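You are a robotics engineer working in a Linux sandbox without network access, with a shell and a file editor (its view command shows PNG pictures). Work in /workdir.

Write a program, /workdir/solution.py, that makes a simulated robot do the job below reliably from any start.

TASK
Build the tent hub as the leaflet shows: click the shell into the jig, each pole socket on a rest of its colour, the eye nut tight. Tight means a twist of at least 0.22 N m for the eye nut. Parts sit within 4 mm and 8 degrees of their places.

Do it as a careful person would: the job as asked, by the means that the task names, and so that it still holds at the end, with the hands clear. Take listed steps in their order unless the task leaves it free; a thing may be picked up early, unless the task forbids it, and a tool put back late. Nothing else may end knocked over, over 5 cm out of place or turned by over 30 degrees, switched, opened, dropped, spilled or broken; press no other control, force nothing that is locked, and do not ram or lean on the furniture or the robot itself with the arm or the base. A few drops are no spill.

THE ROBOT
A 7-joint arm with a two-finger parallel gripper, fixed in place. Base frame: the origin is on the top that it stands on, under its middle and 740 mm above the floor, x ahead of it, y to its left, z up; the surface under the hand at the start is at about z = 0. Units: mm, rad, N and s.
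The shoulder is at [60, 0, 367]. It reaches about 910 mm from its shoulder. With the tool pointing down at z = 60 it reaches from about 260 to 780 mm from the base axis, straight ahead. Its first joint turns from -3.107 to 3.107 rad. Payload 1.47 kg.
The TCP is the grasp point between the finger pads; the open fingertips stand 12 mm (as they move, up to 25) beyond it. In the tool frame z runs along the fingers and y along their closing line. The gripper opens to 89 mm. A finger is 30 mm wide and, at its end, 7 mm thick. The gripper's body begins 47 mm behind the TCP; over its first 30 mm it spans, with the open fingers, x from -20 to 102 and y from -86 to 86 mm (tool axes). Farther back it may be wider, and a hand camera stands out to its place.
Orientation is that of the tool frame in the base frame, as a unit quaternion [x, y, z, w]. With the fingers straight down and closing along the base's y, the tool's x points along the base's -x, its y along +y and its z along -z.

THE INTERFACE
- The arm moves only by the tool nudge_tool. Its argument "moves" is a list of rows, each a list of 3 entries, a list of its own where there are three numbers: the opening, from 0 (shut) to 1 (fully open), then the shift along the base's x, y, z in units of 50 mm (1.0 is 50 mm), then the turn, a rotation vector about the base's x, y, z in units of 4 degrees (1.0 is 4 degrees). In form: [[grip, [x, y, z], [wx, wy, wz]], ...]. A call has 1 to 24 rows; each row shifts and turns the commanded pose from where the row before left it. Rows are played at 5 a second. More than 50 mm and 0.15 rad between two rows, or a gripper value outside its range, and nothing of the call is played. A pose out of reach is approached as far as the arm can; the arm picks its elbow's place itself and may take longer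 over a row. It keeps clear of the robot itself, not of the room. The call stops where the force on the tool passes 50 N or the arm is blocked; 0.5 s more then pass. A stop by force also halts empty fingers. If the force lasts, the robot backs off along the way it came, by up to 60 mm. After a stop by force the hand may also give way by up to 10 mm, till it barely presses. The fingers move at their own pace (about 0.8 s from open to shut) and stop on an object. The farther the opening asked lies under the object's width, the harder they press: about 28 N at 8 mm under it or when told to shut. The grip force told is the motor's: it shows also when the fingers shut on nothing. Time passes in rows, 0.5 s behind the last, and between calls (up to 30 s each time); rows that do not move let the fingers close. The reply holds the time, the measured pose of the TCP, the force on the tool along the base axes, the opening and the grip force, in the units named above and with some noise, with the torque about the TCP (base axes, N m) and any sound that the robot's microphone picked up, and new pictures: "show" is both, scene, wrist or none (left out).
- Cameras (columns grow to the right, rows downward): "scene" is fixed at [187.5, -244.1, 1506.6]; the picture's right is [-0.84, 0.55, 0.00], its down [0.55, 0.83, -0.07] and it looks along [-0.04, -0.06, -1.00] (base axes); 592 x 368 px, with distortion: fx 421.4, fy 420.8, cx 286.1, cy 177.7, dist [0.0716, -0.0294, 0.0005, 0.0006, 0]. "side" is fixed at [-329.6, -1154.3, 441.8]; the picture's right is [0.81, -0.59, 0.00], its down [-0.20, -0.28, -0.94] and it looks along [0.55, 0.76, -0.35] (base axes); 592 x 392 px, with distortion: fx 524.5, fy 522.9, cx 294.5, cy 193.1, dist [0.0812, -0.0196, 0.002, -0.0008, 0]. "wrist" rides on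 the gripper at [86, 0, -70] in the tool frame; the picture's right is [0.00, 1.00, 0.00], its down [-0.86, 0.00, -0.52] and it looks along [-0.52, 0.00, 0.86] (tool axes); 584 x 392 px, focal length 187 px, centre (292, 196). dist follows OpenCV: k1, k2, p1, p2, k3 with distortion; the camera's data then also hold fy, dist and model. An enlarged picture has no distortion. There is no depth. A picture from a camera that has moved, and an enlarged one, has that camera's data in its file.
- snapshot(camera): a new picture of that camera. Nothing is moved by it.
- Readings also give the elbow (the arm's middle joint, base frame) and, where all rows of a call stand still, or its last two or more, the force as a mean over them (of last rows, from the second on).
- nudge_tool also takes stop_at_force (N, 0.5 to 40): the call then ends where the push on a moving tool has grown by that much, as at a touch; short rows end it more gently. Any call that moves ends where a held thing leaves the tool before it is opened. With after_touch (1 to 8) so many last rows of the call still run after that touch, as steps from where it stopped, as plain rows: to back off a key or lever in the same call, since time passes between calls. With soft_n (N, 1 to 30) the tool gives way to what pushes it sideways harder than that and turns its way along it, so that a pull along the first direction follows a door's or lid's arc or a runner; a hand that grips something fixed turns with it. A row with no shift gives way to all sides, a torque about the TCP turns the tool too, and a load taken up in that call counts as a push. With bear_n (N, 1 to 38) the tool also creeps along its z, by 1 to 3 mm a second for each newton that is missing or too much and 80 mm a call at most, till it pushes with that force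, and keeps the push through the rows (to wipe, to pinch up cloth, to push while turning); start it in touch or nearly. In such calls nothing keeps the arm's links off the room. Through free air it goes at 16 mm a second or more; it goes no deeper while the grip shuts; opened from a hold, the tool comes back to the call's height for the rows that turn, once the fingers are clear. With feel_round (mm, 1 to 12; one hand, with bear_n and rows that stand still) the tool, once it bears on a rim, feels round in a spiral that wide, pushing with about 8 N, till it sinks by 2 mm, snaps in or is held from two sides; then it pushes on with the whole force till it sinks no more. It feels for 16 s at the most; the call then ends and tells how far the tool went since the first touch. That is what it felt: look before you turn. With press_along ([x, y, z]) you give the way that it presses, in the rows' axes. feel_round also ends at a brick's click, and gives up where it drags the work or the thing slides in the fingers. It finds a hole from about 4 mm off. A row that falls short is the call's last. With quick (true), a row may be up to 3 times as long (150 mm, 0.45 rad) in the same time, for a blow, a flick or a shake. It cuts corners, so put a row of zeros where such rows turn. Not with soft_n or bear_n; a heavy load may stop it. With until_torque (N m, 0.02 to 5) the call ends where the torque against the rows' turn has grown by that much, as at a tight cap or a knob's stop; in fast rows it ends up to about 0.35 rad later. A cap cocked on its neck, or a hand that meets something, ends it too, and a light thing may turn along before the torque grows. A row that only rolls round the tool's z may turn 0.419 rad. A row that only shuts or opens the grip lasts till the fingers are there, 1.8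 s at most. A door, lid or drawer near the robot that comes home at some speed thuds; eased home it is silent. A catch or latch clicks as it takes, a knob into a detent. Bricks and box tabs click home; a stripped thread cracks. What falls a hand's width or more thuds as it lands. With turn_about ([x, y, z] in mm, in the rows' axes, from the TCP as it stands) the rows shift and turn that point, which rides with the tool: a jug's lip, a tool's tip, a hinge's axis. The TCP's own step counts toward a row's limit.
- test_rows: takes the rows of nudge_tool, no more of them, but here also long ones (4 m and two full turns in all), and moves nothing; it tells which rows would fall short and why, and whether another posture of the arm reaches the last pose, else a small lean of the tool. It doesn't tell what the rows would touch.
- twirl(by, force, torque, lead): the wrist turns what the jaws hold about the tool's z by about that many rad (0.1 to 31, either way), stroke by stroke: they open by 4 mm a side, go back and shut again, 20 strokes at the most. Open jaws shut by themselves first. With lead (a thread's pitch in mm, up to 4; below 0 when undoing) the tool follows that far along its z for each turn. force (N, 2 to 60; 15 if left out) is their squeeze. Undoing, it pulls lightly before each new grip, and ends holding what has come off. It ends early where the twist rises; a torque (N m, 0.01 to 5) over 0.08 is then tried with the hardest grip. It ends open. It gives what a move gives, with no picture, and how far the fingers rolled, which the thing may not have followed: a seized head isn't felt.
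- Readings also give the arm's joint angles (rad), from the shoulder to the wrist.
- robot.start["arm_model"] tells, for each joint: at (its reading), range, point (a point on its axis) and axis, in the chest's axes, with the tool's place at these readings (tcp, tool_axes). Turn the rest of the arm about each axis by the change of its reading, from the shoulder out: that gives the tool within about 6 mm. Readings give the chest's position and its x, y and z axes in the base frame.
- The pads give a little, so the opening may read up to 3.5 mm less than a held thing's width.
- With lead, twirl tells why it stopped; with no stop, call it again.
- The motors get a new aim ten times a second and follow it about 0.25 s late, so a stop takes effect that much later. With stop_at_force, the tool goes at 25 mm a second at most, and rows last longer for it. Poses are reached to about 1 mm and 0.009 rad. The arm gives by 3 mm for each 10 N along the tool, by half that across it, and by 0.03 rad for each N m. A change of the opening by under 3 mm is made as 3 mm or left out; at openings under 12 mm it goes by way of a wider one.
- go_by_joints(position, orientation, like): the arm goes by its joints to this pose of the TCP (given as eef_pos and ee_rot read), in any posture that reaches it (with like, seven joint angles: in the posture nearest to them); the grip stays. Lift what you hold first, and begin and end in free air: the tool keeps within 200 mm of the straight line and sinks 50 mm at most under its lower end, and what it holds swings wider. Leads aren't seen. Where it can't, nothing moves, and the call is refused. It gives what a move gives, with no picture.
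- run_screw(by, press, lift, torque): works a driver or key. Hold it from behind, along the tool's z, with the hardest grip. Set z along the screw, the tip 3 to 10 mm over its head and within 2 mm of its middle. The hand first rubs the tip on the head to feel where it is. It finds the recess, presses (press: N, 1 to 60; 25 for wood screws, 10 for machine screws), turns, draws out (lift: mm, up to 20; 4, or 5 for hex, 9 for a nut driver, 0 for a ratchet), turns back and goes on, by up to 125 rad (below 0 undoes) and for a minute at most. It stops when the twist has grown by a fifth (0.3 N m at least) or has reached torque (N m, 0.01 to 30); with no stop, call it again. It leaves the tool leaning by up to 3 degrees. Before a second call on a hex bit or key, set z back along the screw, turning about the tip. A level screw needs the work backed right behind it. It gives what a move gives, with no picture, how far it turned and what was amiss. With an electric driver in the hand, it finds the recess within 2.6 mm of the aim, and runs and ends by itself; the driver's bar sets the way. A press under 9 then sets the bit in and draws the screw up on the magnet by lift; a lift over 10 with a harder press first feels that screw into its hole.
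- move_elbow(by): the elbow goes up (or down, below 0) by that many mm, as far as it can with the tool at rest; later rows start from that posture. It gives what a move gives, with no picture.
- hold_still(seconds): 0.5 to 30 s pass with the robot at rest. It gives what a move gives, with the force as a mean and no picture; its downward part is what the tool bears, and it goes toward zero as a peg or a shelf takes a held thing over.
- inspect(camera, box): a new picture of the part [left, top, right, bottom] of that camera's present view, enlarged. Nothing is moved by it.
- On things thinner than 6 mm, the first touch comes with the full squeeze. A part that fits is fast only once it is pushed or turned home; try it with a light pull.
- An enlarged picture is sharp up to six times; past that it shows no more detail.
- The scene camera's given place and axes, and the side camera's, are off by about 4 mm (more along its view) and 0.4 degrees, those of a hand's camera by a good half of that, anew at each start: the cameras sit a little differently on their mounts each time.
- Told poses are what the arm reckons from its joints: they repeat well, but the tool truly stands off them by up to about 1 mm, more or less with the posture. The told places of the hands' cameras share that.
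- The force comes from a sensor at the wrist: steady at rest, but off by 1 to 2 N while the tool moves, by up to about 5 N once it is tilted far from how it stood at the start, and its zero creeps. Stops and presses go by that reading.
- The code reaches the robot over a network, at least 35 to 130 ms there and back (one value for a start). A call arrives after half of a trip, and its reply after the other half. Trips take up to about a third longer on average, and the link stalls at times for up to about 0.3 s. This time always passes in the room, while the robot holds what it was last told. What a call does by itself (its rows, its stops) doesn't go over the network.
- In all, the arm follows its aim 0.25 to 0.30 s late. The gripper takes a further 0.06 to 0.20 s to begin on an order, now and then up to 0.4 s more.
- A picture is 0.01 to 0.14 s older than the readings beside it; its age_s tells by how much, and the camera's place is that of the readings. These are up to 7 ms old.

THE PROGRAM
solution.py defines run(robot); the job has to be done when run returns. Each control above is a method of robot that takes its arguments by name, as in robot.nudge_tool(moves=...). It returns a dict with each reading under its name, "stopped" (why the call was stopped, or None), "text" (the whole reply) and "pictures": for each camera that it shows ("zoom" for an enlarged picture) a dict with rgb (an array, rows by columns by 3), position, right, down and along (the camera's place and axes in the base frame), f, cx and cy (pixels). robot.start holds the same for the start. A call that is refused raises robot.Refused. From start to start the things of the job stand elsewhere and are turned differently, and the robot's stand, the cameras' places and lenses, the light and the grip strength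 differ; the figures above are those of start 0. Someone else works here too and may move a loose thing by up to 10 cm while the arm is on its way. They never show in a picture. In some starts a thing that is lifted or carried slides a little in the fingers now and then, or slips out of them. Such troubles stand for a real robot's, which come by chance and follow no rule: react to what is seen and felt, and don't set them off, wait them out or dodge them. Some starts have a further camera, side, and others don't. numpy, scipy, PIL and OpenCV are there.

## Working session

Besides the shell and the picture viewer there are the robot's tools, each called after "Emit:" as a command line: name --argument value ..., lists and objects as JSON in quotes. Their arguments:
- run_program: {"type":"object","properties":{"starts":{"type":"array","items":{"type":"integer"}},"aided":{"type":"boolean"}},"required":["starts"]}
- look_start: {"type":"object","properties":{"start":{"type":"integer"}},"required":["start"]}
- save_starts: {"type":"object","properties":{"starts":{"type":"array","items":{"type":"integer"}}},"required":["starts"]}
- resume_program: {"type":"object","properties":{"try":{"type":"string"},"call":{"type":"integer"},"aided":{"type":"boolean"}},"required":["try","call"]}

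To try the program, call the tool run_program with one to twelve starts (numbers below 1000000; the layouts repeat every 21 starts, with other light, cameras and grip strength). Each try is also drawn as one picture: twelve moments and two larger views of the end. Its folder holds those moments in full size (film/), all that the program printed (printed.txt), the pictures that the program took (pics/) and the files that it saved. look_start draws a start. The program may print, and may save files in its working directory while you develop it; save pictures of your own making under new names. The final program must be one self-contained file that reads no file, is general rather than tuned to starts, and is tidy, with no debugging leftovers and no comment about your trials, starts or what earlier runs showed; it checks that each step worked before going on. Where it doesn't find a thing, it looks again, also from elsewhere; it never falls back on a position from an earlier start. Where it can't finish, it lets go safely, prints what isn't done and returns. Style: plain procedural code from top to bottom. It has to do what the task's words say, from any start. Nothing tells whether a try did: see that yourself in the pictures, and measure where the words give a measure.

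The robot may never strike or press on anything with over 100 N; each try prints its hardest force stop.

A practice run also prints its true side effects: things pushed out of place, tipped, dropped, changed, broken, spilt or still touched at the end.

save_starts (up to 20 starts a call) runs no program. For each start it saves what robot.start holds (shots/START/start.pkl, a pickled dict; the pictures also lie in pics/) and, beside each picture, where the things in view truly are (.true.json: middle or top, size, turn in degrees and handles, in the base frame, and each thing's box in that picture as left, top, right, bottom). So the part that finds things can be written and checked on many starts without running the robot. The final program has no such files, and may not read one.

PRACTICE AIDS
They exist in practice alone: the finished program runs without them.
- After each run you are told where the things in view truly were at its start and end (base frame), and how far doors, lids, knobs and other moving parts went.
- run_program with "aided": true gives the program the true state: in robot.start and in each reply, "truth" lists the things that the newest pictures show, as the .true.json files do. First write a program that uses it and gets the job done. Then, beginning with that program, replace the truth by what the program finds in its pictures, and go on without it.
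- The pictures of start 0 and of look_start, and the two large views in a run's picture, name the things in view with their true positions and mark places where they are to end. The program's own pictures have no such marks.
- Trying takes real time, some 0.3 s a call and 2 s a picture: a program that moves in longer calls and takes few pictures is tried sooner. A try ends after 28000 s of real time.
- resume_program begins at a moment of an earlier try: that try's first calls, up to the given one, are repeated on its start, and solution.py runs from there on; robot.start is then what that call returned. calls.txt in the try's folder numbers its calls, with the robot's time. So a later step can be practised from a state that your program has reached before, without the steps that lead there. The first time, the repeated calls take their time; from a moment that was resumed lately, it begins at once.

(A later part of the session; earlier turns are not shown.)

```bash
cd /workdir; cat dev/tr.sh; cat runs/068_start176/printed.txt | tail -20; sed -n '/pick eye nut seat True/,$p' runs/068_start176/trace.txt | cut -c1-200 | head -230
```

```text
#!/bin/bash
# tr.sh RUN [from-pattern] : short trace (no plain moves)
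f=$(ls -d /workdir/runs/$1*/trace.txt | head -1)
awk -v p="$2" 'p=="" || $0 ~ p {on=1} on' $f | grep -E '^  >|^CHECK|picture|stopped|heard|REFUSED|left the|^[A-Z]' | sed -E 's/ stopped in row ([0-9]+): the force on the tool changed by as much a/ TOUCH/; s/ \([0-9]\.[0-9]s\)//' | awk '/picture/ {printf "[p%s] ", $3; next} {print}' | cut -c1-${W:-200}
The tent hub is built and the eye nut is tight.
  > pick eye nut seat True (1.5s)
279 go_by   t554 [ 523.7 -113.4  165.7] F [-0.3, 0.1, -0.7] T 0.0 w 8.1 27.9 [-0.27  0.27  0.04  2.2  -0.02  0.66 -2.58]  
280 picture 70 wrist zoom 3.7
  > examine_held eye nut True [-0.   0.2 46.4] change [-0.   0.2 -0. ] turn [-0.1 -0.  -0. ] q [0.46 0.59 0.58 0.49] (0.2s)
281 picture 71 wrist zoom 3.4
  > stud_offset [0.6 0.7 0. ] q 0.58 (0.1s)
282 nudge 1  t556 [ 523.9 -112.6  165.4] F [-0.2, 0.1, -0.6] T 0.0 w 8.1 28.4   
283 nudge 4 {'stop_at_force': 8} t558 [ 524.  -112.4  125.2] F [-0.3, -0.1, -0.2] T 0.01 w 8.1 28.4   
284 nudge 24 {'stop_at_force': 2} t560 [ 523.5 -112.2  121.7] F [-0.5, -0.3, -0.7] T 0.01 w 8.1 28.2  stopped in row 9: the force on the tool changed by as much a 
  > set_down left 14.0 part [ 524.4 -112.    75.4] tilt 0.1 yaw 134.8 target [ 525.  -112.2   61.4] tilt 0.0 yaw 134.8 (0.0s)
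285 nudge 1  t561 [ 523.7 -112.3  120.8] F [-3.0, 0.3, 1.5] T 0.01 w 8.1 27.9   
286 nudge 6 {'until_torque': 0.15} t563 [ 523.7 -112.4  120.8] F [-0.3, 0.1, -0.1] T 0.01 w 8.1 27.2   
287 nudge 6 {'until_torque': 0.15} t565 [ 523.8 -112.6  120.7] F [-2.0, 0.6, 3.6] T 0.02 w 8.1 27.6   
288 nudge 6 {'until_torque': 0.15} t567 [ 523.5 -112.7  120.6] F [-1.0, -0.2, 3.3] T 0.02 w 8.1 28.4   
289 nudge 6 {'until_torque': 0.15} t569 [ 523.4 -112.4  120.6] F [-0.8, -0.3, 0.4] T 0.01 w 8.1 27.5   
290 nudge 6 {'until_torque': 0.15} t570 [ 523.4 -112.6  120.6] F [-1.3, 0.0, 2.6] T 0.02 w 8.1 27.9   
291 nudge 6 {'until_torque': 0.15} t572 [ 522.6 -112.3  120.6] F [-1.2, -0.3, 3.0] T 0.02 w 8.1 27.4   
292 nudge 1  t573 [ 522.6 -112.3  120.7] F [-0.1, 0.1, 0.8] T 0.0 w 8.1 27.5   
293 nudge 1  t574 [ 522.6 -112.3  120.7] F [-0.4, -0.2, 0.4] T 0.01 w 8.1 27.8   
294 nudge 1  t575 [ 522.7 -112.3  121.3] F [-0.1, 0.1, -0.7] T 0.01 w 8.1 28.3   
295 nudge 1  t576 [ 522.6 -112.3  122.1] F [-0.4, 0.2, -0.7] T 0.01 w 8.1 27.4   
296 nudge 1  t577 [ 522.7 -112.2  122.1] F [-0.5, -0.1, -0.8] T 0.01 w 8.1 28.2   
297 nudge 1  t578 [ 522.8 -112.4  122.9] F [-0.2, 0.0, -0.7] T 0.0 w 8.1 28.1   
298 nudge 1  t578 [ 522.6 -112.5  125.9] F [-0.3, 0.3, -0.8] T 0.0 w 8.1 28.0   
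299 nudge 4  t580 [ 524.3 -113.4  165.9] F [-0.3, 0.2, -0.8] T 0.0 w 8.1 27.9   
300 go_by   t586 [ 523.5 -113.5  165.5] F [-0.6, -0.2, -0.9] T 0.0 w 8.1 27.0 [-0.23  0.27 -0.01  2.21 -0.    0.66 -2.59]  
301 picture 72 wrist zoom 3.7
  > examine_held eye nut True [-0.   0.3 49.4] change [0. 0. 3.] turn [-0.  0. -0.] q [0.59 0.59 0.56 0.54] (0.2s)
302 picture 73 wrist zoom 3.4
  > stud_offset [0.6 0.7 0. ] q 0.59 (0.1s)
303 nudge 1  t588 [ 524.3 -112.4  168.2] F [-0.1, 0.3, -0.5] T 0.0 w 8.1 27.7   
304 nudge 4 {'stop_at_force': 8} t590 [ 524.3 -112.5  128.5] F [-0.5, -0.1, -0.7] T 0.01 w 8.1 28.1   
305 nudge 24 {'stop_at_force': 2} t593 [ 523.8 -112.6  120.8] F [-0.8, -0.2, -0.1] T 0.01 w 8.1 28.4  stopped in row 14: the force on the tool changed by as much  
  > set_down left 10.1 part [ 524.8 -112.3   71.5] tilt 0.2 yaw 134.7 target [ 525.  -112.3   61.4] tilt 0.0 yaw 134.8 (0.0s)
306 nudge 1  t594 [ 523.8 -112.6  120.8] F [-1.8, 0.1, 2.4] T 0.01 w 8.1 27.9   
307 nudge 6 {'until_torque': 0.15} t596 [ 523.8 -113.   120.8] F [-1.6, 0.2, 2.8] T 0.02 w 8.1 27.8   
308 nudge 6 {'until_torque': 0.15} t598 [ 523.6 -113.2  120.9] F [-1.6, -1.4, 3.5] T 0.02 w 8.1 28.0   
309 nudge 6 {'until_torque': 0.15} t600 [ 523.2 -112.9  120.9] F [-0.4, -0.2, 0.2] T 0.01 w 8.1 27.4   
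310 nudge 6 {'until_torque': 0.15} t602 [ 523.4 -112.6  120.8] F [-1.9, 0.6, 2.7] T 0.02 w 8.1 27.7   
311 nudge 6 {'until_torque': 0.15} t603 [ 523.3 -112.4  120.8] F [-0.8, 1.9, 3.2] T 0.02 w 8.1 27.6   
312 nudge 6 {'until_torque': 0.15} t605 [ 523.3 -112.3  120.9] F [1.4, 1.5, -0.3] T 0.01 w 8.1 28.3   
313 nudge 1  t606 [ 523.4 -112.2  120.9] F [0.4, 1.0, -0.1] T 0.01 w 8.1 28.0   
314 nudge 1  t607 [ 523.3 -112.2  121.4] F [0.3, 0.4, -0.9] T 0.01 w 8.1 28.4   
315 nudge 1  t608 [ 523.3 -112.1  122.4] F [-0.5, 0.1, -0.9] T 0.01 w 8.1 28.0   
316 nudge 1  t609 [ 523.5 -112.   122.5] F [-0.4, -0.1, -1.1] T 0.01 w 8.1 28.7   
317 nudge 1  t610 [ 523.1 -112.   128.9] F [0.0, -0.3, -0.9] T 0.0 w 8.1 27.8   
318 nudge 4  t611 [ 524.  -112.8  168.7] F [0.0, 0.1, -0.9] T 0.0 w 8.1 28.2   
319 go_by   t617 [ 523.4 -112.6  168.6] F [-0.5, 0.2, -0.8] T 0.0 w 8.1 27.4 [-0.2   0.27 -0.04  2.2   0.01  0.67 -2.6 ]  
320 picture 74 wrist zoom 3.8
  > examine_held eye nut True [ 0.1  0.3 49.4] change [0.1 0.  0. ] turn [-0.1  0.  -0. ] q [0.45 0.56 0.57 0.52] (0.2s)
321 picture 75 wrist zoom 3.4
  > stud_offset [0.5 0.5 0. ] q 0.58 (0.1s)
322 nudge 1  t619 [ 524.4 -112.9  167.9] F [-0.3, 0.2, -0.8] T 0.0 w 8.1 28.4   
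323 nudge 4 {'stop_at_force': 8} t621 [ 524.4 -112.6  128. ] F [-0.2, 0.0, -0.7] T 0.01 w 8.1 27.8   
324 nudge 24 {'stop_at_force': 2} t624 [ 524.2 -112.6  121. ] F [-1.2, -0.2, 0.2] T 0.0 w 8.1 28.1  stopped in row 14: the force on the tool changed by as much  
  > set_down left 10.3 part [ 525.1 -112.2   71.7] tilt 0.1 yaw 134.9 target [ 525.  -112.5   61.4] tilt 0.0 yaw 134.8 (0.0s)
325 nudge 1  t625 [ 524.2 -112.6  121. ] F [-1.2, -0.3, 0.2] T 0.0 w 8.1 28.1   
326 nudge 6 {'until_torque': 0.15} t627 [ 524.3 -112.8  120.8] F [-1.8, 0.2, 2.8] T 0.02 w 8.1 28.0   
327 nudge 6 {'until_torque': 0.15} t629 [ 523.7 -113.1  120.9] F [-1.4, 0.2, 2.9] T 0.02 w 8.1 28.1   
328 nudge 6 {'until_torque': 0.15} t631 [ 523.2 -113.1  120.9] F [-1.1, 0.1, 3.0] T 0.01 w 8.1 27.7   
329 nudge 6 {'until_torque': 0.15} t632 [ 522.7 -112.9  121. ] F [-0.1, 2.1, 0.2] T 0.01 w 8.1 28.1   
330 nudge 6 {'until_torque': 0.15} t634 [ 522.9 -112.5  121. ] F [-0.7, 1.2, 2.8] T 0.02 w 8.1 28.0   
331 nudge 6 {'until_torque': 0.15} t636 [ 522.8 -111.9  120.9] F [1.9, 1.2, 2.2] T 0.02 w 8.1 28.1   
332 nudge 1  t637 [ 522.9 -111.7  121.1] F [1.3, 0.6, -0.8] T 0.01 w 8.1 27.8   
333 nudge 1  t638 [ 522.8 -111.8  121.4] F [0.6, 0.4, -0.9] T 0.01 w 8.1 27.6   
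334 nudge 1  t639 [ 522.5 -111.9  122.2] F [-0.3, 0.0, -1.0] T 0.01 w 8.1 27.5   
335 nudge 1  t640 [ 522.9 -111.7  123.2] F [-0.3, 0.1, -0.9] T 0.01 w 8.1 28.2   
336 nudge 1  t640 [ 522.9 -111.9  128.4] F [0.0, 0.1, -0.9] T 0.0 w 8.1 27.6   
337 nudge 5  t642 [ 523.7 -113.3  168.9] F [-0.2, 0.0, -1.0] T 0.01 w 8.1 27.9   
338 go_by   t645 [ 452.5 -422.4  106.9] F [-0.3, 0.1, -0.9] T 0.01 w 8.1 27.5 [-0.79  0.66 -0.03  1.79  0.03  0.69  1.6 ]  
339 picture 76 wrist zoom 3.8
  > examine_held eye nut True [ 0.2  0.2 49.5] change [ 0.1 -0.   0. ] turn [-0.   0.1 -0. ] q [0.47 0.57 0.6  0.52] (0.2s)
340 nudge 1  t647 [ 452.5 -423.4  106.8] F [-0.3, 0.4, -1.1] T 0.01 w 8.1 28.2   
341 nudge 5 {'stop_at_force': 8} t649 [ 452.8 -422.9   61.2] F [-0.1, -0.3, -1.0] T 0.01 w 8.1 28.2   
342 nudge 24 {'stop_at_force': 2} t654 [ 452.7 -423.    51.6] F [-0.1, -0.3, -0.1] T 0.0 w 8.1 27.9  stopped in row 19: the force on the tool changed by as much  
  > set_down left 2.2 part [ 453.4 -422.9    2.2] tilt 0.2 yaw -139.9 target [ 453.1 -422.9    0. ] tilt 0.0 yaw -140.0 (0.0s)
343 nudge 1  t655 [ 452.7 -422.9   51.5] F [-0.3, 0.2, 0.1] T 0.0 w 16.5 0.1   mean force: [-0.15, -0.01, 0.02]
344 nudge 5  t656 [ 451.8 -422.6  109.8] F [-0.1, 0.0, 0.1] T 0.0 w 16.5 0.1   
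  > plan_pick eye nut seat cost 0.0 [ 453.5 -423.    48.3] tilt 0.1 yaw -139.9 op 20 (0.3s)
CHECKPOINT handle eye nut call 344
  > plan_pick eye nut seat cost 0.0 [ 453.5 -423.    48.3] tilt 0.1 yaw -139.9 op 20 (0.3s)
345 go_by   t658 [ 452.1 -422.7  106.1] F [-0.1, 0.1, 0.2] T 0.01 w 16.5 0.1 [-0.77  0.66 -0.05  1.79  0.05  0.69  1.59]  
346 nudge 1  t659 [ 452.2 -422.8  106.1] F [-0.1, -0.2, -0.4] T 0.01 w 20.3 0.1   mean force: [-0.26, -0.05, -0.09]
347 picture 77 wrist zoom 3.0
  > refit eye nut q 0.51 [ 452.2 -424.4    2.2] tilt 0.2 yaw -140.1 moved [-1.2 -1.5 -0. ] (0.5s)
  > plan_pick eye nut seat cost 0.0 [ 452.3 -424.5   48.3] tilt 0.1 yaw -140.1 op 20 (0.3s)
348 nudge 1  t661 [ 450.9 -425.1  106. ] F [-0.2, 0.1, -0.1] T 0.0 w 20.3 0.0   
349 nudge 4 {'stop_at_force': 6} t663 [ 451.1 -424.8   67.4] F [-0.2, 0.0, 0.0] T 0.0 w 20.3 0.1   
350 nudge 8 {'stop_at_force': 4} t666 [ 451.4 -425.    49.3] F [-0.1, 0.0, 0.1] T 0.01 w 20.3 0.1   
351 nudge 1  t667 [ 451.5 -425.    49.4] F [0.0, 0.2, 0.5] T 0.01 w 8.1 27.9   mean force: [-0.21, 0.08, 0.36]
352 nudge 4  t668 [ 451.3 -424.4   83.7] F [-0.2, -0.2, -1.1] T 0.0 w 8.1 27.7   
  > pick eye nut seat True (1.4s)
353 go_by   t674 [ 523.4 -113.   166.3] F [-0.1, -0.2, -0.9] T 0.0 w 8.1 27.9 [-0.27  0.27  0.04  2.22 -0.01  0.65 -2.59]  
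354 picture 78 wrist zoom 3.7
  > examine_held eye nut True [ 0.1  0.1 50.2] change [-0.   0.1  3. ] turn [-0.1 -0.  -0. ] q [0.57 0.57 0.56 0.56] (0.2s)
355 picture 79 wrist zoom 3.4
  > stud_offset [ 0.6  0.7 -0. ] q 0.59 (0.1s)
356 nudge 1  t676 [ 523.6 -111.9  168.9] F [-0.2, 0.1, -0.7] T 0.0 w 8.1 27.8   
357 nudge 4 {'stop_at_force': 8} t678 [ 523.8 -112.5  129.7] F [-0.4, 0.1, -1.0] T 0.01 w 8.1 27.7   
358 nudge 24 {'stop_at_force': 2} t681 [ 523.7 -112.5  122. ] F [-0.3, -0.1, -0.5] T 0.0 w 8.1 27.8  stopped in row 14: the force on the tool changed by as much  heard: pop
  > set_down left 10.5 part [ 524.8 -112.5   71.9] tilt 0.1 yaw 134.9 target [ 525.  -112.2   61.4] tilt 0.0 yaw 134.8 (0.0s)
359 nudge 1  t682 [ 524.1 -112.6  121.1] F [-1.0, 0.2, 0.6] T 0.01 w 8.1 28.1   
360 nudge 6 {'until_torque': 0.15} t684 [ 524.3 -112.7  121.1] F [-0.3, 0.1, 0.0] T 0.01 w 8.1 28.4   
361 nudge 6 {'until_torque': 0.15} t686 [ 524.4 -112.8  121. ] F [-1.5, -0.2, 3.0] T 0.01 w 8.1 28.1   
362 nudge 6 {'until_torque': 0.15} t688 [ 524.  -113.2  121.1] F [-1.2, -0.4, 2.9] T 0.02 w 8.1 27.8   
363 nudge 6 {'until_torque': 0.15} t690 [ 523.9 -113.4  121.1] F [-1.7, 0.0, 3.1] T 0.01 w 8.1 27.9   
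364 nudge 6 {'until_torque': 0.15} t692 [ 523.5 -113.1  121.2] F [-0.6, 0.1, -0.1] T 0.01 w 8.1 28.1   
365 nudge 6 {'until_torque': 0.15} t694 [ 523.6 -112.9  121.1] F [-1.2, 0.6, 2.4] T 0.02 w 8.1 28.2   
366 nudge 1  t694 [ 523.7 -112.8  121.1] F [-2.6, 0.7, 2.1] T 0.01 w 8.1 28.0   
367 nudge 1  t695 [ 523.4 -112.8  121.8] F [-0.4, 0.2, -1.0] T 0.01 w 8.1 27.8   
368 nudge 1  t696 [ 523.5 -112.9  121.9] F [-0.5, 0.1, -0.9] T 0.01 w 8.1 28.2   
369 nudge 1  t697 [ 523.7 -113.2  122.7] F [-0.1, 0.3, -0.8] T 0.01 w 8.1 27.9   
370 nudge 1  t698 [ 523.9 -113.   129.7] F [-0.3, 0.4, -0.6] T 0.0 w 8.1 28.3   
371 nudge 4  t699 [ 523.2 -112.3  169.2] F [-0.4, 0.3, -0.7] T 0.0 w 8.1 28.5   
372 go_by   t706 [ 523.4 -112.7  170. ] F [-0.4, 0.0, -0.6] T 0.0 w 8.1 28.3 [-0.22  0.26 -0.02  2.21 -0.    0.66 -2.59]  
373 picture 80 wrist zoom 3.8
  > examine_held eye nut True [ 0.2  0.2 50.3] change [0.  0.1 0. ] turn [-0.1  0.  -0. ] q [0.45 0.59 0.56 0.56] (0.2s)
374 picture 81 wrist zoom 3.4
  > stud_offset [ 0.5  0.5 -0. ] q 0.58 (0.1s)
375 nudge 1  t707 [ 523.4 -112.7  169.5] F [-0.6, 0.0, -0.6] T 0.0 w 8.1 28.3   
376 nudge 4 {'stop_at_force': 8} t709 [ 523.5 -112.6  129.8] F [-0.3, 0.1, -0.6] T 0.01 w 8.1 27.7   
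377 nudge 24 {'stop_at_force': 2} t713 [ 523.7 -112.7  121.1] F [-0.4, 0.5, 0.6] T 0.0 w 8.1 27.5  stopped in row 16: the force on the tool changed by as much  
  > set_down left 9.5 part [ 525.  -112.7   70.9] tilt 0.3 yaw 134.9 target [ 525.  -112.5   61.4] tilt 0.0 yaw 134.8 (0.0s)
378 nudge 1  t714 [ 523.7 -112.7  121.1] F [-1.5, 0.6, 2.6] T 0.0 w 8.1 28.5   
379 nudge 6 {'until_torque': 0.15} t716 [ 524.1 -112.6  121.1] F [-1.0, 0.7, 3.0] T 0.01 w 8.1 28.3   
380 nudge 6 {'until_torque': 0.15} t718 [ 524.4 -112.5  121.1] F [-1.1, -0.8, 3.1] T 0.01 w 8.1 28.0   
381 nudge 6 {'until_torque': 0.15} t720 [ 524.1 -112.4  121.2] F [-0.4, -0.1, 0.3] T 0.01 w 8.1 27.7   
382 nudge 6 {'until_torque': 0.15} t721 [ 523.9 -112.9  121.2] F [-0.6, -0.2, 2.9] T 0.02 w 8.1 28.3   
383 nudge 6 {'until_torque': 0.15} t723 [ 523.6 -113.1  121.2] F [-0.9, 0.9, 3.0] T 0.02 w 8.1 28.2   
384 nudge 6 {'until_torque': 0.15} t725 [ 523.8 -113.1  121.2] F [-0.6, 1.7, 2.6] T 0.01 w 8.1 27.9   
385 nudge 1  t726 [ 523.7 -113.   121.3] F [-0.2, 1.1, 0.5] T 0.0 w 8.1 27.9   
386 nudge 1  t727 [ 523.6 -113.   121.7] F [0.0, 0.7, -0.9] T 0.0 w 8.1 27.7   
387 nudge 1  t728 [ 523.4 -113.   122.7] F [-0.1, 0.3, -0.5] T 0.0 w 8.1 27.3   
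388 nudge 1  t728 [ 523.4 -112.7  122.6] F [-0.4, 0.1, -0.8] T 0.0 w 8.1 28.1   
389 nudge 1  t729 [ 523.6 -112.8  123.4] F [-0.2, 0.4, -0.6] T 0.0 w 8.1 28.0   
390 nudge 1  t730 [ 524.2 -112.5  129.8] F [-0.6, 0.2, -0.6] T 0.0 w 8.1 28.4   
391 nudge 4  t732 [ 523.4 -113.3  169.6] F [-0.2, 0.1, -0.7] T 0.0 w 8.1 27.9   
392 go_by   t738 [ 523.3 -113.4  169.8] F [-0.2, 0.1, -0.7] T 0.0 w 8.1 27.9 [-0.25  0.26  0.01  2.22 -0.02  0.66 -2.58]  
393 picture 82 wrist zoom 3.8
  > examine_held eye nut True [ 0.1  0.2 50.2] change [-0. -0. -0.] turn [-0.1  0.  -0. ] q [0.52 0.57 0.56 0.58] (0.2s)
394 picture 83 wrist zoom 3.4
  > stud_offset [0.6 0.5 0. ] q 0.58 (0.1s)
395 nudge 1  t739 [ 524.3 -112.4  169.5] F [-0.4, 0.3, -0.9] T 0.0 w 8.1 28.0   
396 nudge 4 {'stop_at_force': 8} t742 [ 523.6 -112.2  129. ] F [-0.3, 0.1, -0.8] T 0.01 w 8.1 28.0   
397 nudge 24 {'stop_at_force': 2} t745 [ 523.5 -112.6  123.1] F [-0.5, 0.0, -0.2] T 0.01 w 8.1 28.3  stopped in row 12: the force on the tool changed by as much  heard: snap
  > set_down left 11.6 part [ 524.6 -112.6   73. ] tilt 0.1 yaw 134.7 target [ 525.1 -112.5   61.4] tilt 0.0 yaw 134.8 (0.0s)
398 nudge 1  t746 [ 523.5 -112.6  123.1] F [-0.1, 0.0, -0.3] T 0.01 w 8.1 28.1   
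399 nudge 6 {'until_torque': 0.15} t747 [ 523.5 -112.7  123. ] F [-1.6, -0.3, 2.5] T 0.02 w 8.1 27.6   
400 nudge 6 {'until_torque': 0.15} t749 [ 523.6 -113.2  123.1] F [-3.6, 0.8, 4.3] T 0.03 w 8.1 27.8   
401 nudge 6 {'until_torque': 0.15} t751 [ 523.1 -113.1  123. ] F [-1.8, -0.2, 3.0] T 0.02 w 8.1 27.5   
402 nudge 6 {'until_torque': 0.15} t753 [ 523.3 -112.4  123.2] F [-0.4, 0.2, 0.4] T 0.01 w 8.1 27.9   
403 nudge 6 {'until_torque': 0.15} t755 [ 523.3 -112.4  123.1] F [-0.5, 3.1, 2.3] T 0.01 w 8.1 28.2   
404 nudge 6 {'until_torque': 0.15} t757 [ 523.2 -112.3  123. ] F [1.3, 1.7, 1.2] T 0.0 w 8.1 27.9   
405 nudge 1  t758 [ 523.6 -112.4  123.4] F [-2.1, 0.2, -1.6] T 0.0 w 8.1 27.7   
406 nudge 1  t760 [ 523.4 -112.3  124.4] F [-0.2, 0.3, -0.8] T 0.0 w 8.1 27.8   
407 nudge 1  t761 [ 523.4 -112.3  124.9] F [-0.1, 0.3, -0.8] T 0.0 w 8.1 27.6   
408 nudge 1  t762 [ 523.2 -112.1  129.1] F [-0.6, 0.0, -0.9] T 0.0 w 8.1 28.0   
409 nudge 5  t764 [ 523.7 -112.7  169.8] F [-0.2, 0.2, -0.5] T -0.01 w 8.1 28.1   
410 go_by   t767 [ 452.2 -423.4  107.7] F [-0.4, 0.1, -0.7] T 0.0 w 8.1 28.0 [-0.8   0.66 -0.02  1.78  0.04  0.7   1.59]  
411 picture 84 wrist zoom 3.8
  > examine_held eye nut True [ 0.2  0.2 51.7] change [ 0.1 -0.   1.5] turn [-0.  0. -0.] q [0.52 0.61 0.62 0.53] (0.2s)
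412 nudge 1  t768 [ 452.2 -423.   109.5] F [-0.4, 0.4, -0.7] T 0.0 w 8.1 27.5   
413 nudge 5 {'stop_at_force': 8} t771 [ 452.  -423.4   63.1] F [-0.1, -0.1, -0.5] T 0.01 w 8.1 28.2   
414 nudge 24 {'stop_at_force': 2} t775 [ 452.1 -423.4   53.8] F [-0.1, 0.2, -0.1] T 0.0 w 8.1 28.3  stopped in row 19: the force on the tool changed by as much  
  > set_down left 2.2 part [ 453.1 -423.     2.2] tilt 0.1 yaw -140.3 target [ 453.1 -422.9    0. ] tilt 0.0 yaw -140.0 (0.0s)
415 nudge 1  t776 [ 452.  -423.4   53.7] F [-0.3, 0.4, 0.2] T 0.0 w 16.5 0.1   mean force: [-0.22, 0.24, -0.06]
416 nudge 5  t778 [ 451.7 -423.   111.2] F [-0.6, 0.6, -0.2] T 0.0 w 16.5 0.0   
  > plan_pick eye nut seat cost 1.4 [ 452.8 -423.4   51.3] tilt 14.0 yaw -140.3 op 20 (0.3s)
CHECKPOINT handle eye nut call 416
  > plan_pick eye nut seat cost 1.4 [ 452.8 -423.4   51.3] tilt 14.0 yaw -140.3 op 20 (0.3s)
417 go_by   t780 [ 451.6 -423.5  108.9] F [-0.3, -0.1, 0.1] T -0.01 w 16.5 0.0 [-1.07  0.68  0.2   1.77  0.18  0.72  1.4 ]  
418 nudge 1  t782 [ 451.9 -423.7  109. ] F [-0.5, 0.1, 0.0] T -0.01 w 20.3 0.1   mean force: [-0.42, 0.38, 0.09]
419 picture 85 wrist zoom 2.7
  > refit eye nut q 0.50 [ 450.6 -425.4    2.2] tilt 0.1 yaw -140.4 moved [-2.6 -2.4 -0. ] (0.5s)
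  > plan_pick eye nut seat cost 1.4 [ 450.3 -425.8   51.3] tilt 14.0 yaw -140.4 op 20 (0.3s)
420 nudge 1  t783 [ 449.4 -426.4  109.1] F [-0.6, 0.1, 0.1] T -0.01 w 20.3 0.1   
421 nudge 4 {'stop_at_force': 6} t786 [ 449.6 -426.    70.8] F [-0.3, 0.3, 0.0] T -0.01 w 20.3 0.1   
422 nudge 8 {'stop_at_force': 4} t788 [ 449.1 -426.1   51.7] F [-0.6, 0.4, 0.1] T -0.02 w 20.3 0.0   
423 nudge 1  t789 [ 449.1 -426.    51.7] F [-0.7, 0.5, 0.4] T -0.02 w 8.1 28.6   mean force: [-0.39, 0.44, 0.17]
424 nudge 4  t790 [ 448.8 -426.    86.3] F [-0.6, 0.4, -0.7] T -0.03 w 8.1 27.8   
  > pick eye nut seat True (1.5s)
425 go_by   t796 [ 522.9 -112.4  169.4] F [-0.4, 0.3, -0.4] T 0.01 w 8.1 27.5 [ 0.02  0.19 -0.24  2.4  -0.25  0.36 -2.33]  
426 picture 86 wrist zoom 3.5
  > examine_held eye nut True [11.2  0.1 48.3] change [-0.1  0.2 -0. ] turn [-0. -0.  0.] q [0.43 0.6  0.58 0.48] (0.2s)
427 picture 87 wrist zoom 3.2
  > stud_offset [0.3 1.1 0. ] q 0.57 (0.1s)
428 nudge 1  t797 [ 522.8 -111.5  168.9] F [-0.4, 0.3, -0.5] T 0.01 w 8.1 27.6   
429 nudge 4 {'stop_at_force': 8} t800 [ 523.1 -111.7  128.7] F [-0.8, 0.4, -0.2] T 0.02 w 8.1 27.3   
430 nudge 24 {'stop_at_force': 2} t803 [ 522.8 -111.7  122. ] F [-0.5, 0.2, -0.8] T 0.01 w 8.1 27.9  stopped in row 12: the force on the tool changed by as much  
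  > set_down left 11.1 part [ 524.4 -111.9   72.5] tilt 0.1 yaw 134.7 target [ 524.8 -111.9   61.4] tilt 0.0 yaw 134.8 (0.0s)
431 nudge 1  t804 [ 522.8 -111.8  121.8] F [-0.7, 0.2, -0.5] T 0.02 w 8.1 28.0   
432 nudge 6 {'until_torque': 0.15} t805 [ 523.4 -110.6  120.9] F [0.1, -2.1, -0.5] T 0.05 w 8.1 28.0   
433 nudge 6 {'until_torque': 0.15} t807 [ 524.7 -111.2  120.6] F [1.3, 2.4, -0.6] T 0.06 w 8.1 27.5   
434 nudge 6 {'until_torque': 0.15} t809 [ 525.4 -112.2  120.7] F [1.8, 0.0, 1.2] T 0.01 w 8.1 28.0   
435 nudge 6 {'until_torque': 0.15} t811 [ 524.9 -113.7  120.3] F [-0.2, -2.4, 2.5] T 0.03 w 8.1 28.2   
436 nudge 6 {'until_torque': 0.15} t813 [ 523.7 -114.3  120.2] F [-0.2, -1.4, 2.7] T 0.02 w 8.1 27.5   
437 nudge 6 {'until_torque': 0.15} t815 [ 522.1 -114.2  120. ] F [-1.6, -2.2, 1.0] T 0.02 w 8.1 28.0   
438 nudge 1  t816 [ 522.  -114.2  120. ] F [-0.7, -0.8, 0.2] T -0.04 w 8.1 27.9   
439 nudge 1  t816 [ 522.  -114.2  120. ] F [0.4, -0.8, -2.7] T -0.05 w 8.1 27.8   
440 nudge 1  t817 [ 522.  -114.2  120.1] F [0.0, -0.5, -2.8] T -0.05 w 8.1 28.2   
441 nudge 1  t818 [ 522.  -114.2  120.1] F [0.7, -1.0, -6.2] T -0.04 w 8.1 28.0   
442 nudge 1  t819 [ 522.1 -114.2  120.1] F [-1.6, 0.0, -0.7] T -0.05 w 8.1 28.2   
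443 nudge 1  t820 [ 521.8 -113.8  120.4] F [-0.7, 0.2, 0.0] T -0.02 w 51.6 0.0   mean force: [-0.61, 0.19, -0.05]
444 nudge 24  t826 [ 522.6 -113.2  115.1] F [-0.7, 0.1, 0.2] T 0.0 w 51.6 0.1   
445 nudge 2  t827 [ 522.5 -113.4  114.9] F [-0.5, 0.4, 0.2] T 0.0 w 51.6 0.1   
446 nudge 1  t828 [ 522.5 -113.5  114.8] F [-0.3, 0.3, 0.2] T 0.0 w 12.8 0.1   mean force: [-0.39, 0.4, 0.22]
447 nudge 11 {'until_torque': 0.1} t832 [ 522.1 -113.   115.3] F [-0.9, 0.8, 0.3] T 0.03 w 13.3 1.1   
448 nudge 11 {'until_torque': 0.1} t835 [ 522.2 -112.9  114.6] F [-0.3, 2.8, 0.3] T 0.04 w 13.3 0.5   
449 nudge 11 {'until_torque': 0.1} t837 [ 522.9 -113.   114.7] F [0.6, 2.0, 0.0] T 0.04 w 12.8 1.0   
450 nudge 11 {'until_torque': 0.1} t840 [ 522.7 -112.   114.1] F [1.4, 0.8, 0.4] T 0.03 w 12.8 0.8   
451 nudge 11 {'until_torque': 0.1} t843 [ 522.9 -112.6  113.6] F [0.9, -1.8, 0.2] T 0.04 w 13.3 1.1   
452 nudge 2  t844 [ 522.9 -111.6  113. ] F [-0.6, 0.3, 0.0] T 0.0 w 12.8 0.1   
453 nudge 1  t846 [ 522.8 -112.1  112.9] F [-0.7, 0.3, 0.0] T 0.0 w 51.6 0.1   mean force: [-0.53, 0.37, 0.11]
454 nudge 24  t851 [ 522.7 -111.9  114.9] F [-0.6, 0.0, -0.1] T 0.0 w 51.6 0.1   
455 nudge 1  t852 [ 522.5 -111.9  114.6] F [-0.6, 0.3, 0.0] T 0.0 w 51.6 0.0   
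456 nudge 1  t853 [ 522.5 -111.9  114.6] F [-0.8, 0.5, 0.3] T 0.0 w 12.8 0.2   mean force: [-0.6, 0.46, 0.07]
457 nudge 11 {'until_torque': 0.1} t856 [ 522.6 -112.2  114.1] F [-0.7, -2.5, 0.6] T 0.04 w 13.3 1.3   
458 nudge 11 {'until_torque': 0.1} t859 [ 522.8 -112.2  113.9] F [-0.7, 0.7, 0.4] T 0.03 w 13.3 1.3   
459 nudge 11 {'until_torque': 0.1} t862 [ 522.8 -111.7  113.9] F [0.2, 1.1, -0.1] T 0.03 w 13.3 1.2   
460 nudge 11 {'until_torque': 0.1} t865 [ 522.4 -111.8  113.6] F [2.0, 0.1, -0.3] T 0.04 w 13.3 1.6   
461 nudge 11 {'until_torque': 0.1} t868 [ 522.7 -112.7  112.8] F [1.3, -0.4, -0.2] T 0.03 w 12.8 1.2   
462 nudge 2  t869 [ 522.5 -112.3  112.4] F [-0.6, 0.3, 0.0] T 0.01 w 12.8 0.1   
463 nudge 1  t870 [ 522.6 -112.4  112.4] F [-0.4, 0.2, 0.0] T 0.01 w 51.6 0.0   mean force: [-0.6, 0.34, 0.09]
464 nudge 24  t876 [ 522.6 -111.6  114.2] F [-0.5, 0.4, 0.3] T 0.0 w 51.6 0.1   
465 nudge 1  t877 [ 522.7 -111.7  113.9] F [-0.5, 0.3, 0.0] T 0.0 w 51.6 0.1   
466 nudge 1  t878 [ 522.7 -111.7  113.9] F [-0.6, 0.3, 0.4] T 0.0 w 12.8 0.1   mean force: [-0.57, 0.3, 0.2]
467 nudge 11 {'until_torque': 0.1} t881 [ 523.  -112.6  114. ] F [-0.7, -0.4, 0.5] T 0.04 w 13.3 1.1   
468 nudge 11 {'until_torque': 0.1} t884 [ 522.7 -112.3  113.5] F [-0.7, 0.4, 0.1] T 0.03 w 13.3 1.2   
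469 nudge 11 {'until_torque': 0.1} t887 [ 522.7 -111.8  113.3] F [1.2, 0.4, -0.5] T 0.03 w 13.3 0.4   
470 nudge 11 {'until_torque': 0.1} t889 [ 522.6 -112.2  112.4] F [1.1, 0.2, 0.2] T 0.03 w 12.8 0.6   
```

```bash
cd /workdir; cat dev/p7_task.py dev/p8_run.py
```

```text
# ---------------------------------------------------------------- handling the parts

STEPS = (['shell'], ['buffer ring'], ['red socket', 'blue socket'], ['cover'], ['washer'], ['eye nut'])
FASTENED = ('shell', 'eye nut')
ON_STUD = ('washer', 'eye nut')
PITCH = 1.25  # of the stud's thread
THREAD = 7.2  # how far a started nut has to run down
TWIST = 0.33  # half as much again as the nut needs
GIVE = 0.2  # how far the hand gives way for each newton
FORK = 13  # the opening at which the fingers turn the nut's eye without gripping it
# How high over its place a part is lined up, just before it can meet anything.
ENTRY = {'shell': 17, 'buffer ring': 51, 'red socket': 24, 'blue socket': 24, 'cover': 42, 'washer': 24, 'eye nut': 18}


def holding():
    """Whether the part that was taken is still between the fingers."""
    squeezing = state['reply']['grasp_force'] > 3
    return state['held'] is not None and squeezing and abs(state['width'] - state['held_width']) < 2.5


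def grasp(robot, thing):
    """Shut the fingers on the part between them: gently on rubber, and on a round socket, which jaws that snap shut
    can shoot out. Tells whether the part is there."""
    width, height, _ = GRIPS[kind_of(thing)]
    soft = thing['name'] == 'buffer ring'
    set_opening(robot, width - 4 if soft or 'socket' in thing['name'] else 0)
    part = inv(state['tool']) @ thing['pose']
    part[1, 3] -= put(part, height * Z)[1]
    state.update(held=thing, held_width=width - 1.5 * soft, grip=inv(part))
    if not holding():
        state['held'] = None
    return holding()


def found_seated(thing):
    """Mark a part that needs no push or twist as seated, if it lies in one of its seats."""
    if thing['name'] not in FASTENED:
        for pose in seats_for(thing['name']):
            if alike(thing['pose'], pose):
                thing.update(pose=pose, seated=True)
    return 'seated' in thing


def pick(robot, thing, errand):
    """Go over a part, look at it closely and take it. Tells whether it is in the hand."""
    looks = 0
    for _ in range(5):
        _, pose, joints, opening = plan_pick(thing, errand)
        if pose is None:
            return False
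        hover = moved(pose, HOVER * Z)
        shift, turn = gap(state['tool'], hover)
        state['opening'] = opening
        if looks and np.linalg.norm(shift) < 45 and np.linalg.norm(turn) < 0.5:
            break
        if travel(robot, hover, joints):
            stay(robot)
            looks, before = looks + 1, thing['pose']
            if not examine(robot, thing) or found_seated(thing):
                return False
            if looks > 2 and alike(thing['pose'], before):
                break
    else:
        return False
    state['tried'].append(pose)
    move(robot, [hover])
    if abs(state['width'] - opening) > 1.5:
        stay(robot)
    above = moved(pose, 20 * Z)
    if move(robot, [above], 10, stop_at_force=6):
        settle(robot, above, above[:3, 3])
        sink = 5.5 * (kind_of(thing) == 'eye nut')  # its flat eye is taken with the fingertips right down on the table
        if not lift(robot, pose[2, 3] - sink - state['tool'][2, 3], step=2.5, stop_at_force=4):
            lift(robot, 1)
    if state['tool'][2, 3] < pose[2, 3] + 4 and grasp(robot, thing):
        lift(robot, 35, step=10)
        return True
    set_opening(robot, opening)
    lift(robot, HOVER)
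    thing['misses'] = thing.get('misses', 0) + 1
    if thing['misses'] == 3:
        forget(thing)
    return False


def let_go(robot):
    """Open the fingers and draw them up, noting where the part was left."""
    state['held']['pose'] = state['tool'] @ inv(state['grip'])
    state['held'] = None
    set_opening(robot, state['width'] + 8)
    lift(robot, HOVER, step=12)


def put_aside(robot):
    """Give up the part that was taken, to look for it anew. If it is still in the fingers, however it sits there,
    it is first lowered over a free spot till it touches."""
    thing, tool = state['held'], state['tool']
    if stay(robot)['grasp_force'] > 3 and state['width'] > 3:
        place = put(tool, fingertip(state['width']) * Z) * [1, 1, 0]
        for spot in free_spots(thing):
            turn = (heading(outward(spot)) - heading(outward(place))) * Z
            if travel(robot, frame(spot + max(100 - tool[2, 3], 0) * Z, turn) @ frame(-place) @ tool):
                break
        lift(robot, -state['tool'][2, 3], step=4, stop_at_force=4)
        let_go(robot)
    else:
        thing['pose'], state['held'] = tool @ inv(state['grip']), None
    forget(thing)


def hover_for(target):
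    """The tool's pose with the held part over its target, but drawn away from the robot's stand where that is near."""
    part = moved(target, HOVER * Z)
    room = depth(MODELS['stand']['shape'], put(part, corners_of(state['held']['name']))).min()
    return moved(part, max(20 - room, 0) * outward(part[:3, 3])) @ state['grip']


def carry(robot, errand):
    """Bring the held part over its target and measure it there. Gives the target, or None."""
    targets, looked = targets_for(state['held'], errand), False
    to_wind = (state['held']['name'], errand) == ('eye nut', 'seat')  # then the wrist needs room to turn
    for _ in range(5):
        wrist, weight = (-2.6, 4) if to_wind else (state['joints'][6], 0.5)
        choices = (set_down_choices(state['held_width'], state['grip'], targets)
                   or set_down_choices(state['held_width'], state['grip'], targets, -1 if errand == 'seat' else -4))
        if not choices or not holding():
            return None
        _, target, joints = min(choices, key=lambda choice: choice[0] + weight * abs(choice[2][6] - wrist))
        hover = hover_for(target)
        shift, turn = gap(state['tool'], hover)
        if looked and np.linalg.norm(shift) < 25 and np.linalg.norm(turn) < 0.3:
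            return target
        looked = travel(robot, hover, joints) and holding()
        if looked:
            examine_held(robot)
    return None


def height_over(target):
    """How high the held part is over its target."""
    return (state['tool'] @ inv(state['grip']) - target)[2, 3]


def set_down(robot, target, entry):
    """Line the held part up at the entry height and lower it till it touches: the nut very gently,
    as its cone can lever the shell out of the jig."""
    above = moved(target @ state['grip'], entry * Z)
    step, touch = (0.6, 2) if state['held']['name'] == 'eye nut' else (2.2, 4)
    move(robot, [hover_for(target)])
    state['tare'] = state['force']
    if move(robot, [above], 10, stop_at_force=8):
        settle(robot, above, target[:3, 3] + entry * Z)
        lift(robot, -entry - 3, step=step, stop_at_force=touch)


def put_on_table(robot, errand):
    """Stand the held part up, or lay it down, on a free spot."""
    for _ in range(3):
        target = carry(robot, errand)
        if target is None:
            return
        set_down(robot, target, 12)
        if holding() and height_over(target) < 5:
            thing = state['held']
            let_go(robot)
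            axis = thing['pose'][:3, 2]
            if errand == 'stand':
                thing['pose'] = moved(thing['pose'], -thing['pose'][2, 3] * Z, np.cross(axis, Z))
            thing['shifted'] = True
            return


def push(robot, thing):
    """Slide a part that can't be gripped into the open with the shut fingers. Tells whether that could be tried."""
    state['opening'] = 89
    if not any(travel(robot, vantage(middle_of(thing['name'], thing['pose']), 150, spin)) for spin in (0, 90, -90)):
        return False
    stay(robot)
    if not examine(robot, thing):
        return False
    if np.isfinite(plan_pick(thing, 'shift')[0]):
        return True
    set_opening(robot, 0)
    plan = plan_push(thing)
    if plan is None or not travel(robot, moved(plan[0], HOVER * Z), plan[1]):
        return False
    first, _, bend, last = plan
    way = (last - bend)[:3, 3]
    state['tried'].append(first)
    if not move(robot, [first], 3, stop_at_force=4):
        lift(robot, -1.3)
    move(robot, [pose + state['aim'] - first for pose in (bend, last)], 4, stop_at_force=8)
    thing['pose'] = moved(thing['pose'], 0.7 * (state['tool'] - bend)[:3, 3] * [1, 1, 0])
    move(robot, [moved(state['aim'], 3 * (Z - unit(way)))])
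    lift(robot, HOVER, step=12)
    return True


def is_fast(robot):
    """Try what the fingers grip with a light pull, less than the hub's weight if the shell is not clicked in."""
    rest, width = state['tool'], state['width']
    move(robot, [rest])
    for _ in range(10):
        if state['force'][2] < state['tare'][2] - (3 if state['clicked'] else 1.6):
            return move(robot, [rest])
        if state['tool'][2, 3] > rest[2, 3] + 1.5 or abs(state['width'] - width) > 2:
            break
        lift(robot, 0.6)
    return False


def click_in(robot):
    """Press the shell home, giving way to the side. Tells whether it was heard to snap in."""
    for _ in range(20):
        move(robot, [moved(state['aim'], GIVE * state['force'] * [1, 1, 0] - 1.5 * Z)])
        if state['clicked'] or state['force'][2] > 36:
            break
    move(robot, [state['tool']])
    return state['clicked']


def ease_in(robot, target):
    """Lower a socket whose neck has met an edge of its slot, stepping off that edge. Tells whether it is down."""
    across = np.cross(Z, target[:3, 2])
    if height_over(target) > 4:
        for _ in range(22):
            side, up = np.array([across, Z]) @ (state['force'] - state['tare'])
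            on_edge = up > 4 and abs(side) > 0.8
            if up > 6 and not on_edge or height_over(target) < 2 or not holding():
                break
            move(robot, [moved(state['aim'], np.clip(0.4 * side, -0.8, 0.8) * across - (not on_edge) * 1.3 * Z)])
    return -4 < height_over(target) < 7


def wind(robot, angle, swing, offset=np.zeros(3), **options):
    """Turn the nut down its thread, giving way to what pushes the hand. The offset leads from the nut's axis
    to the tool, in the tool's axes. Tells whether the nut ran freely."""
    count = int(np.ceil(angle / 0.8))
    for _ in range(count):
        turn, arm = -angle / count * Z, state['tool'][:3, :3] @ offset
        yielding = GIVE * np.clip(state['force'] - 1.5 * Z, -4, 4)
        shift = put(frame(turn=turn), arm) - arm + PITCH * turn / 2 / np.pi + yielding
        if not move(robot, [moved(state['aim'], shift, turn)], swing=swing, **options):
            return False
    return True


def start_thread(robot):
    """Turn the nut, lightly pressed on the stud. Tells whether the thread has caught."""
    lift(robot, -1)
    wind(robot, 2.2 - state['joints'][6], 0.14, -inv(state['grip'])[:3, 3], until_torque=0.15)
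    return is_fast(robot)


def goes_home(robot, target):
    """Get the held part, which touches near its seat, to stay there. Tells whether that worked."""
    name = state['held']['name']
    if name == 'eye nut':
        return height_over(target) > 4 and start_thread(robot)
    if 'socket' in name:
        return ease_in(robot, target)
    slack = 6.5 if name == 'shell' else 3
    if height_over(target) > slack:
        stay(robot, 2, bear_n=8, feel_round=3, press_along=[0, 0, -1])
        state['aim'] = moved(state['tool'], -2 * GIVE * state['force'])
        move(robot, [state['tool']])
    return height_over(target) < slack and holding() and (name != 'shell' or click_in(robot) and is_fast(robot))


def straddle(robot, foot):
    """Turn the open hand back by half a turn and set the fingers round the nut's eye, with some play,
    so that they turn it like a fork and can't lever the shell out of the jig."""
    _, height, below = GRIPS['standing nut']
    place = foot + (height - below + fingertip(FORK)) * Z
    pose = frame(place, (heading(state['tool'][:3, 1]) - np.pi / 2) * Z) @ frame(turn=np.pi * Y)
    move(robot, [moved(pose, turn=turn * Z) for turn in np.linspace(0, np.pi * (state['joints'][6] > 0.4), 4)],
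         swing=0.14)
    set_opening(robot, FORK)


def tighten(robot, foot):
    """Run the started nut down in half turns, then grip it and twist it tight. A shell that has popped out is pressed
    home again through the tight nut. The foot is the middle of the nut's lower face; gives that point at the end."""
    set_opening(robot, 52)
    for _ in range(24):
        straddle(robot, foot)
        first, zero = state['joints'][6], state['reply']['torque'][2]
        free = wind(robot, 2 - first, 0.066, until_torque=0.1)
        move(robot, [moved(state['aim'], turn=(FORK - GRIPS['standing nut'][0]) / 30 * Z)])
        if not free:
            set_opening(robot, 0)
            for _ in range(45):
                if state['reply']['torque'][2] - zero < TWIST:
                    wind(robot, 0.02, 0.02)
        tight = not free and state['reply']['torque'][2] - zero >= TWIST
        if tight and not (state['clicked'] or any(click_in(robot) for _ in range(3))):
            raise RuntimeError('the shell has come loose from the jig')
        foot = np.append(state['aim'][:2, 3], foot[2] - PITCH * (state['joints'][6] - first) / 2 / np.pi)
        set_opening(robot, 52)
        if tight and state['clicked']:
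            return foot
    raise RuntimeError('the eye nut does not get tight')


def seat(robot):
    """Put the held part in its place on the jig and let go."""
    thing, name = state['held'], state['held']['name']
    for _ in range(3):
        target = carry(robot, 'seat')
        if target is None:
            return
        set_down(robot, moved(target, stud_offset(robot)) if name in ON_STUD else target, ENTRY[name])
        if holding() and goes_home(robot, target):
            break
        lift(robot, max(ENTRY[name] - height_over(target), 0), step=10)
        move(robot, [moved(state['aim'], gap(state['aim'], hover_for(target))[0])], 10)
    else:
        return
    if name == 'eye nut':
        state['held'] = None
        end = tighten(robot, np.append((state['tool'] @ inv(state['grip']))[:2, 3], target[2, 3] + THREAD))
        lift(robot, HOVER, step=12)
        if abs(end[2] - target[2, 3]) > 3.5:
            raise RuntimeError('the eye nut has jammed before its seat')
    else:
        let_go(robot)
    state['aim'] = state['tool']
    if name == 'shell':
        jig_pose()[:2, 3] = target[:2, 3] = (target[:2, 3] + thing['pose'][:2, 3]) / 2
    if name == 'buffer ring':
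        target = seats_for(name)[0]
    if name in FASTENED or in_place(robot, thing, target):
        thing.update(pose=target, seated=True)


def next_errand(loose):
    """The loose part that is easiest to go on with, and what to do with it."""
    plans = []
    for thing in loose:
        errand = 'stand' if kind_of(thing) in ('eye nut', 'edgewise nut') else 'seat'
        plans.append((plan_pick(thing, errand)[0], thing, errand))
    cost, thing, errand = min(plans, key=lambda plan: plan[0])
    if cost < 14 or np.isfinite(cost) and thing.get('shifted'):
        return thing, errand
    if np.isinf(cost):
        state['refused'].clear()
    shift, other = min(((plan_pick(t, 'shift')[0], t) for t in loose), key=lambda plan: plan[0])
    if np.isfinite(shift):
        return other, 'shift'
    return thing, errand if np.isfinite(cost) else 'push'


def handle(robot, thing, errand):
    """Do one errand with a part. A part that slips away or can't be got at is forgotten, to be looked for anew."""
    if errand == 'push':
        if not push(robot, thing):
            forget(thing)
    elif pick(robot, thing, errand):
        if errand == 'seat':
            seat(robot)
        if holding():
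            put_on_table(robot, 'shift' if errand == 'seat' else errand)
        if state['held']:
            put_aside(robot)


def mount(robot, name):
    """Bring all parts of one kind into their places."""
    fruitless = 0
    for _ in range(20 + 4 * PARTS[name][0]):
        loose = [t for t in things_named(name) if 'seated' not in t]
        if name in missing() and not (fruitless and loose):
            seek(robot, name, fruitless)
            fruitless = fruitless + 1 if name in missing() else 0
            if fruitless == 3:
                raise RuntimeError(f'the {name} was not found')
        elif loose:
            handle(robot, *next_errand(loose))
        else:
            return
    raise RuntimeError(f'the {name} could not be fitted')


def stay_seated(robot, names):
    """Look at the parts of these kinds once more, from above. One that is not in its seat is forgotten."""
    doubtful = [thing for name in names for thing in things_named(name) if name not in FASTENED]
    state['opening'] = 89
    for spin in (0, 90, -90, 45):
        if doubtful and travel(robot, station(jig_pose()[:3, 3] + 150 * Z, spin, 12)):
            stay(robot)
            doubtful = [thing for thing in doubtful if not in_place(robot, thing, thing['pose'])]
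    for thing in doubtful:
        forget(thing)
    return not doubtful


def do_step(robot, names):
    """Do one step of the leaflet, and again if its parts do not stay in their seats."""
    for _ in range(3):
        for name in names:
            mount(robot, name)
        if stay_seated(robot, names):
            return
    raise RuntimeError('a part does not stay in its seat')


def begin(robot):
    """Set up the state from the first readings."""
    start, wrist = robot.start, robot.start['pictures']['wrist']
    state.clear()
    state.update(bias=np.zeros(3), clicked=False)
    note(start)
    state['bias'] = wrist['position'] - put(state['tool'], WRIST_CAMERA)
    note(start)
    state.update(arm=start['arm_model'], chest=frame(start['chest position']), aim=state['tool'], opening=89.0,
                 held=None, refused=[], tried=[], doubted=[], lost={}, table=[],
                 things=[dict(name='stand', pose=np.eye(4))],
                 cameras=start['pictures'], fix={camera: np.eye(4) for camera in start['pictures']},
                 mount=inv(state['tool']) @ axes_of(wrist), surveyed=False)


def withdraw(robot):
    """Set down what is still held and raise the hand clear of the work."""
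    if state['held']:
        put_aside(robot)
    set_opening(robot, max(state['opening'], state['width'] + 8))
    lift(robot, max(220 - state['tool'][2, 3], 0))


def run(robot):
    begin(robot)
    steps = list(STEPS)
    try:
        learn_room(robot)
        survey(robot, PARTS)
        while steps:
            do_step(robot, steps[0])
            steps.pop(0)
        print('The tent hub is built and the eye nut is tight.')
    except Exception as trouble:
        print(f"Stopped: {trouble}. Not done: {', '.join(sum(steps, []))}.")
    withdraw(robot)
```

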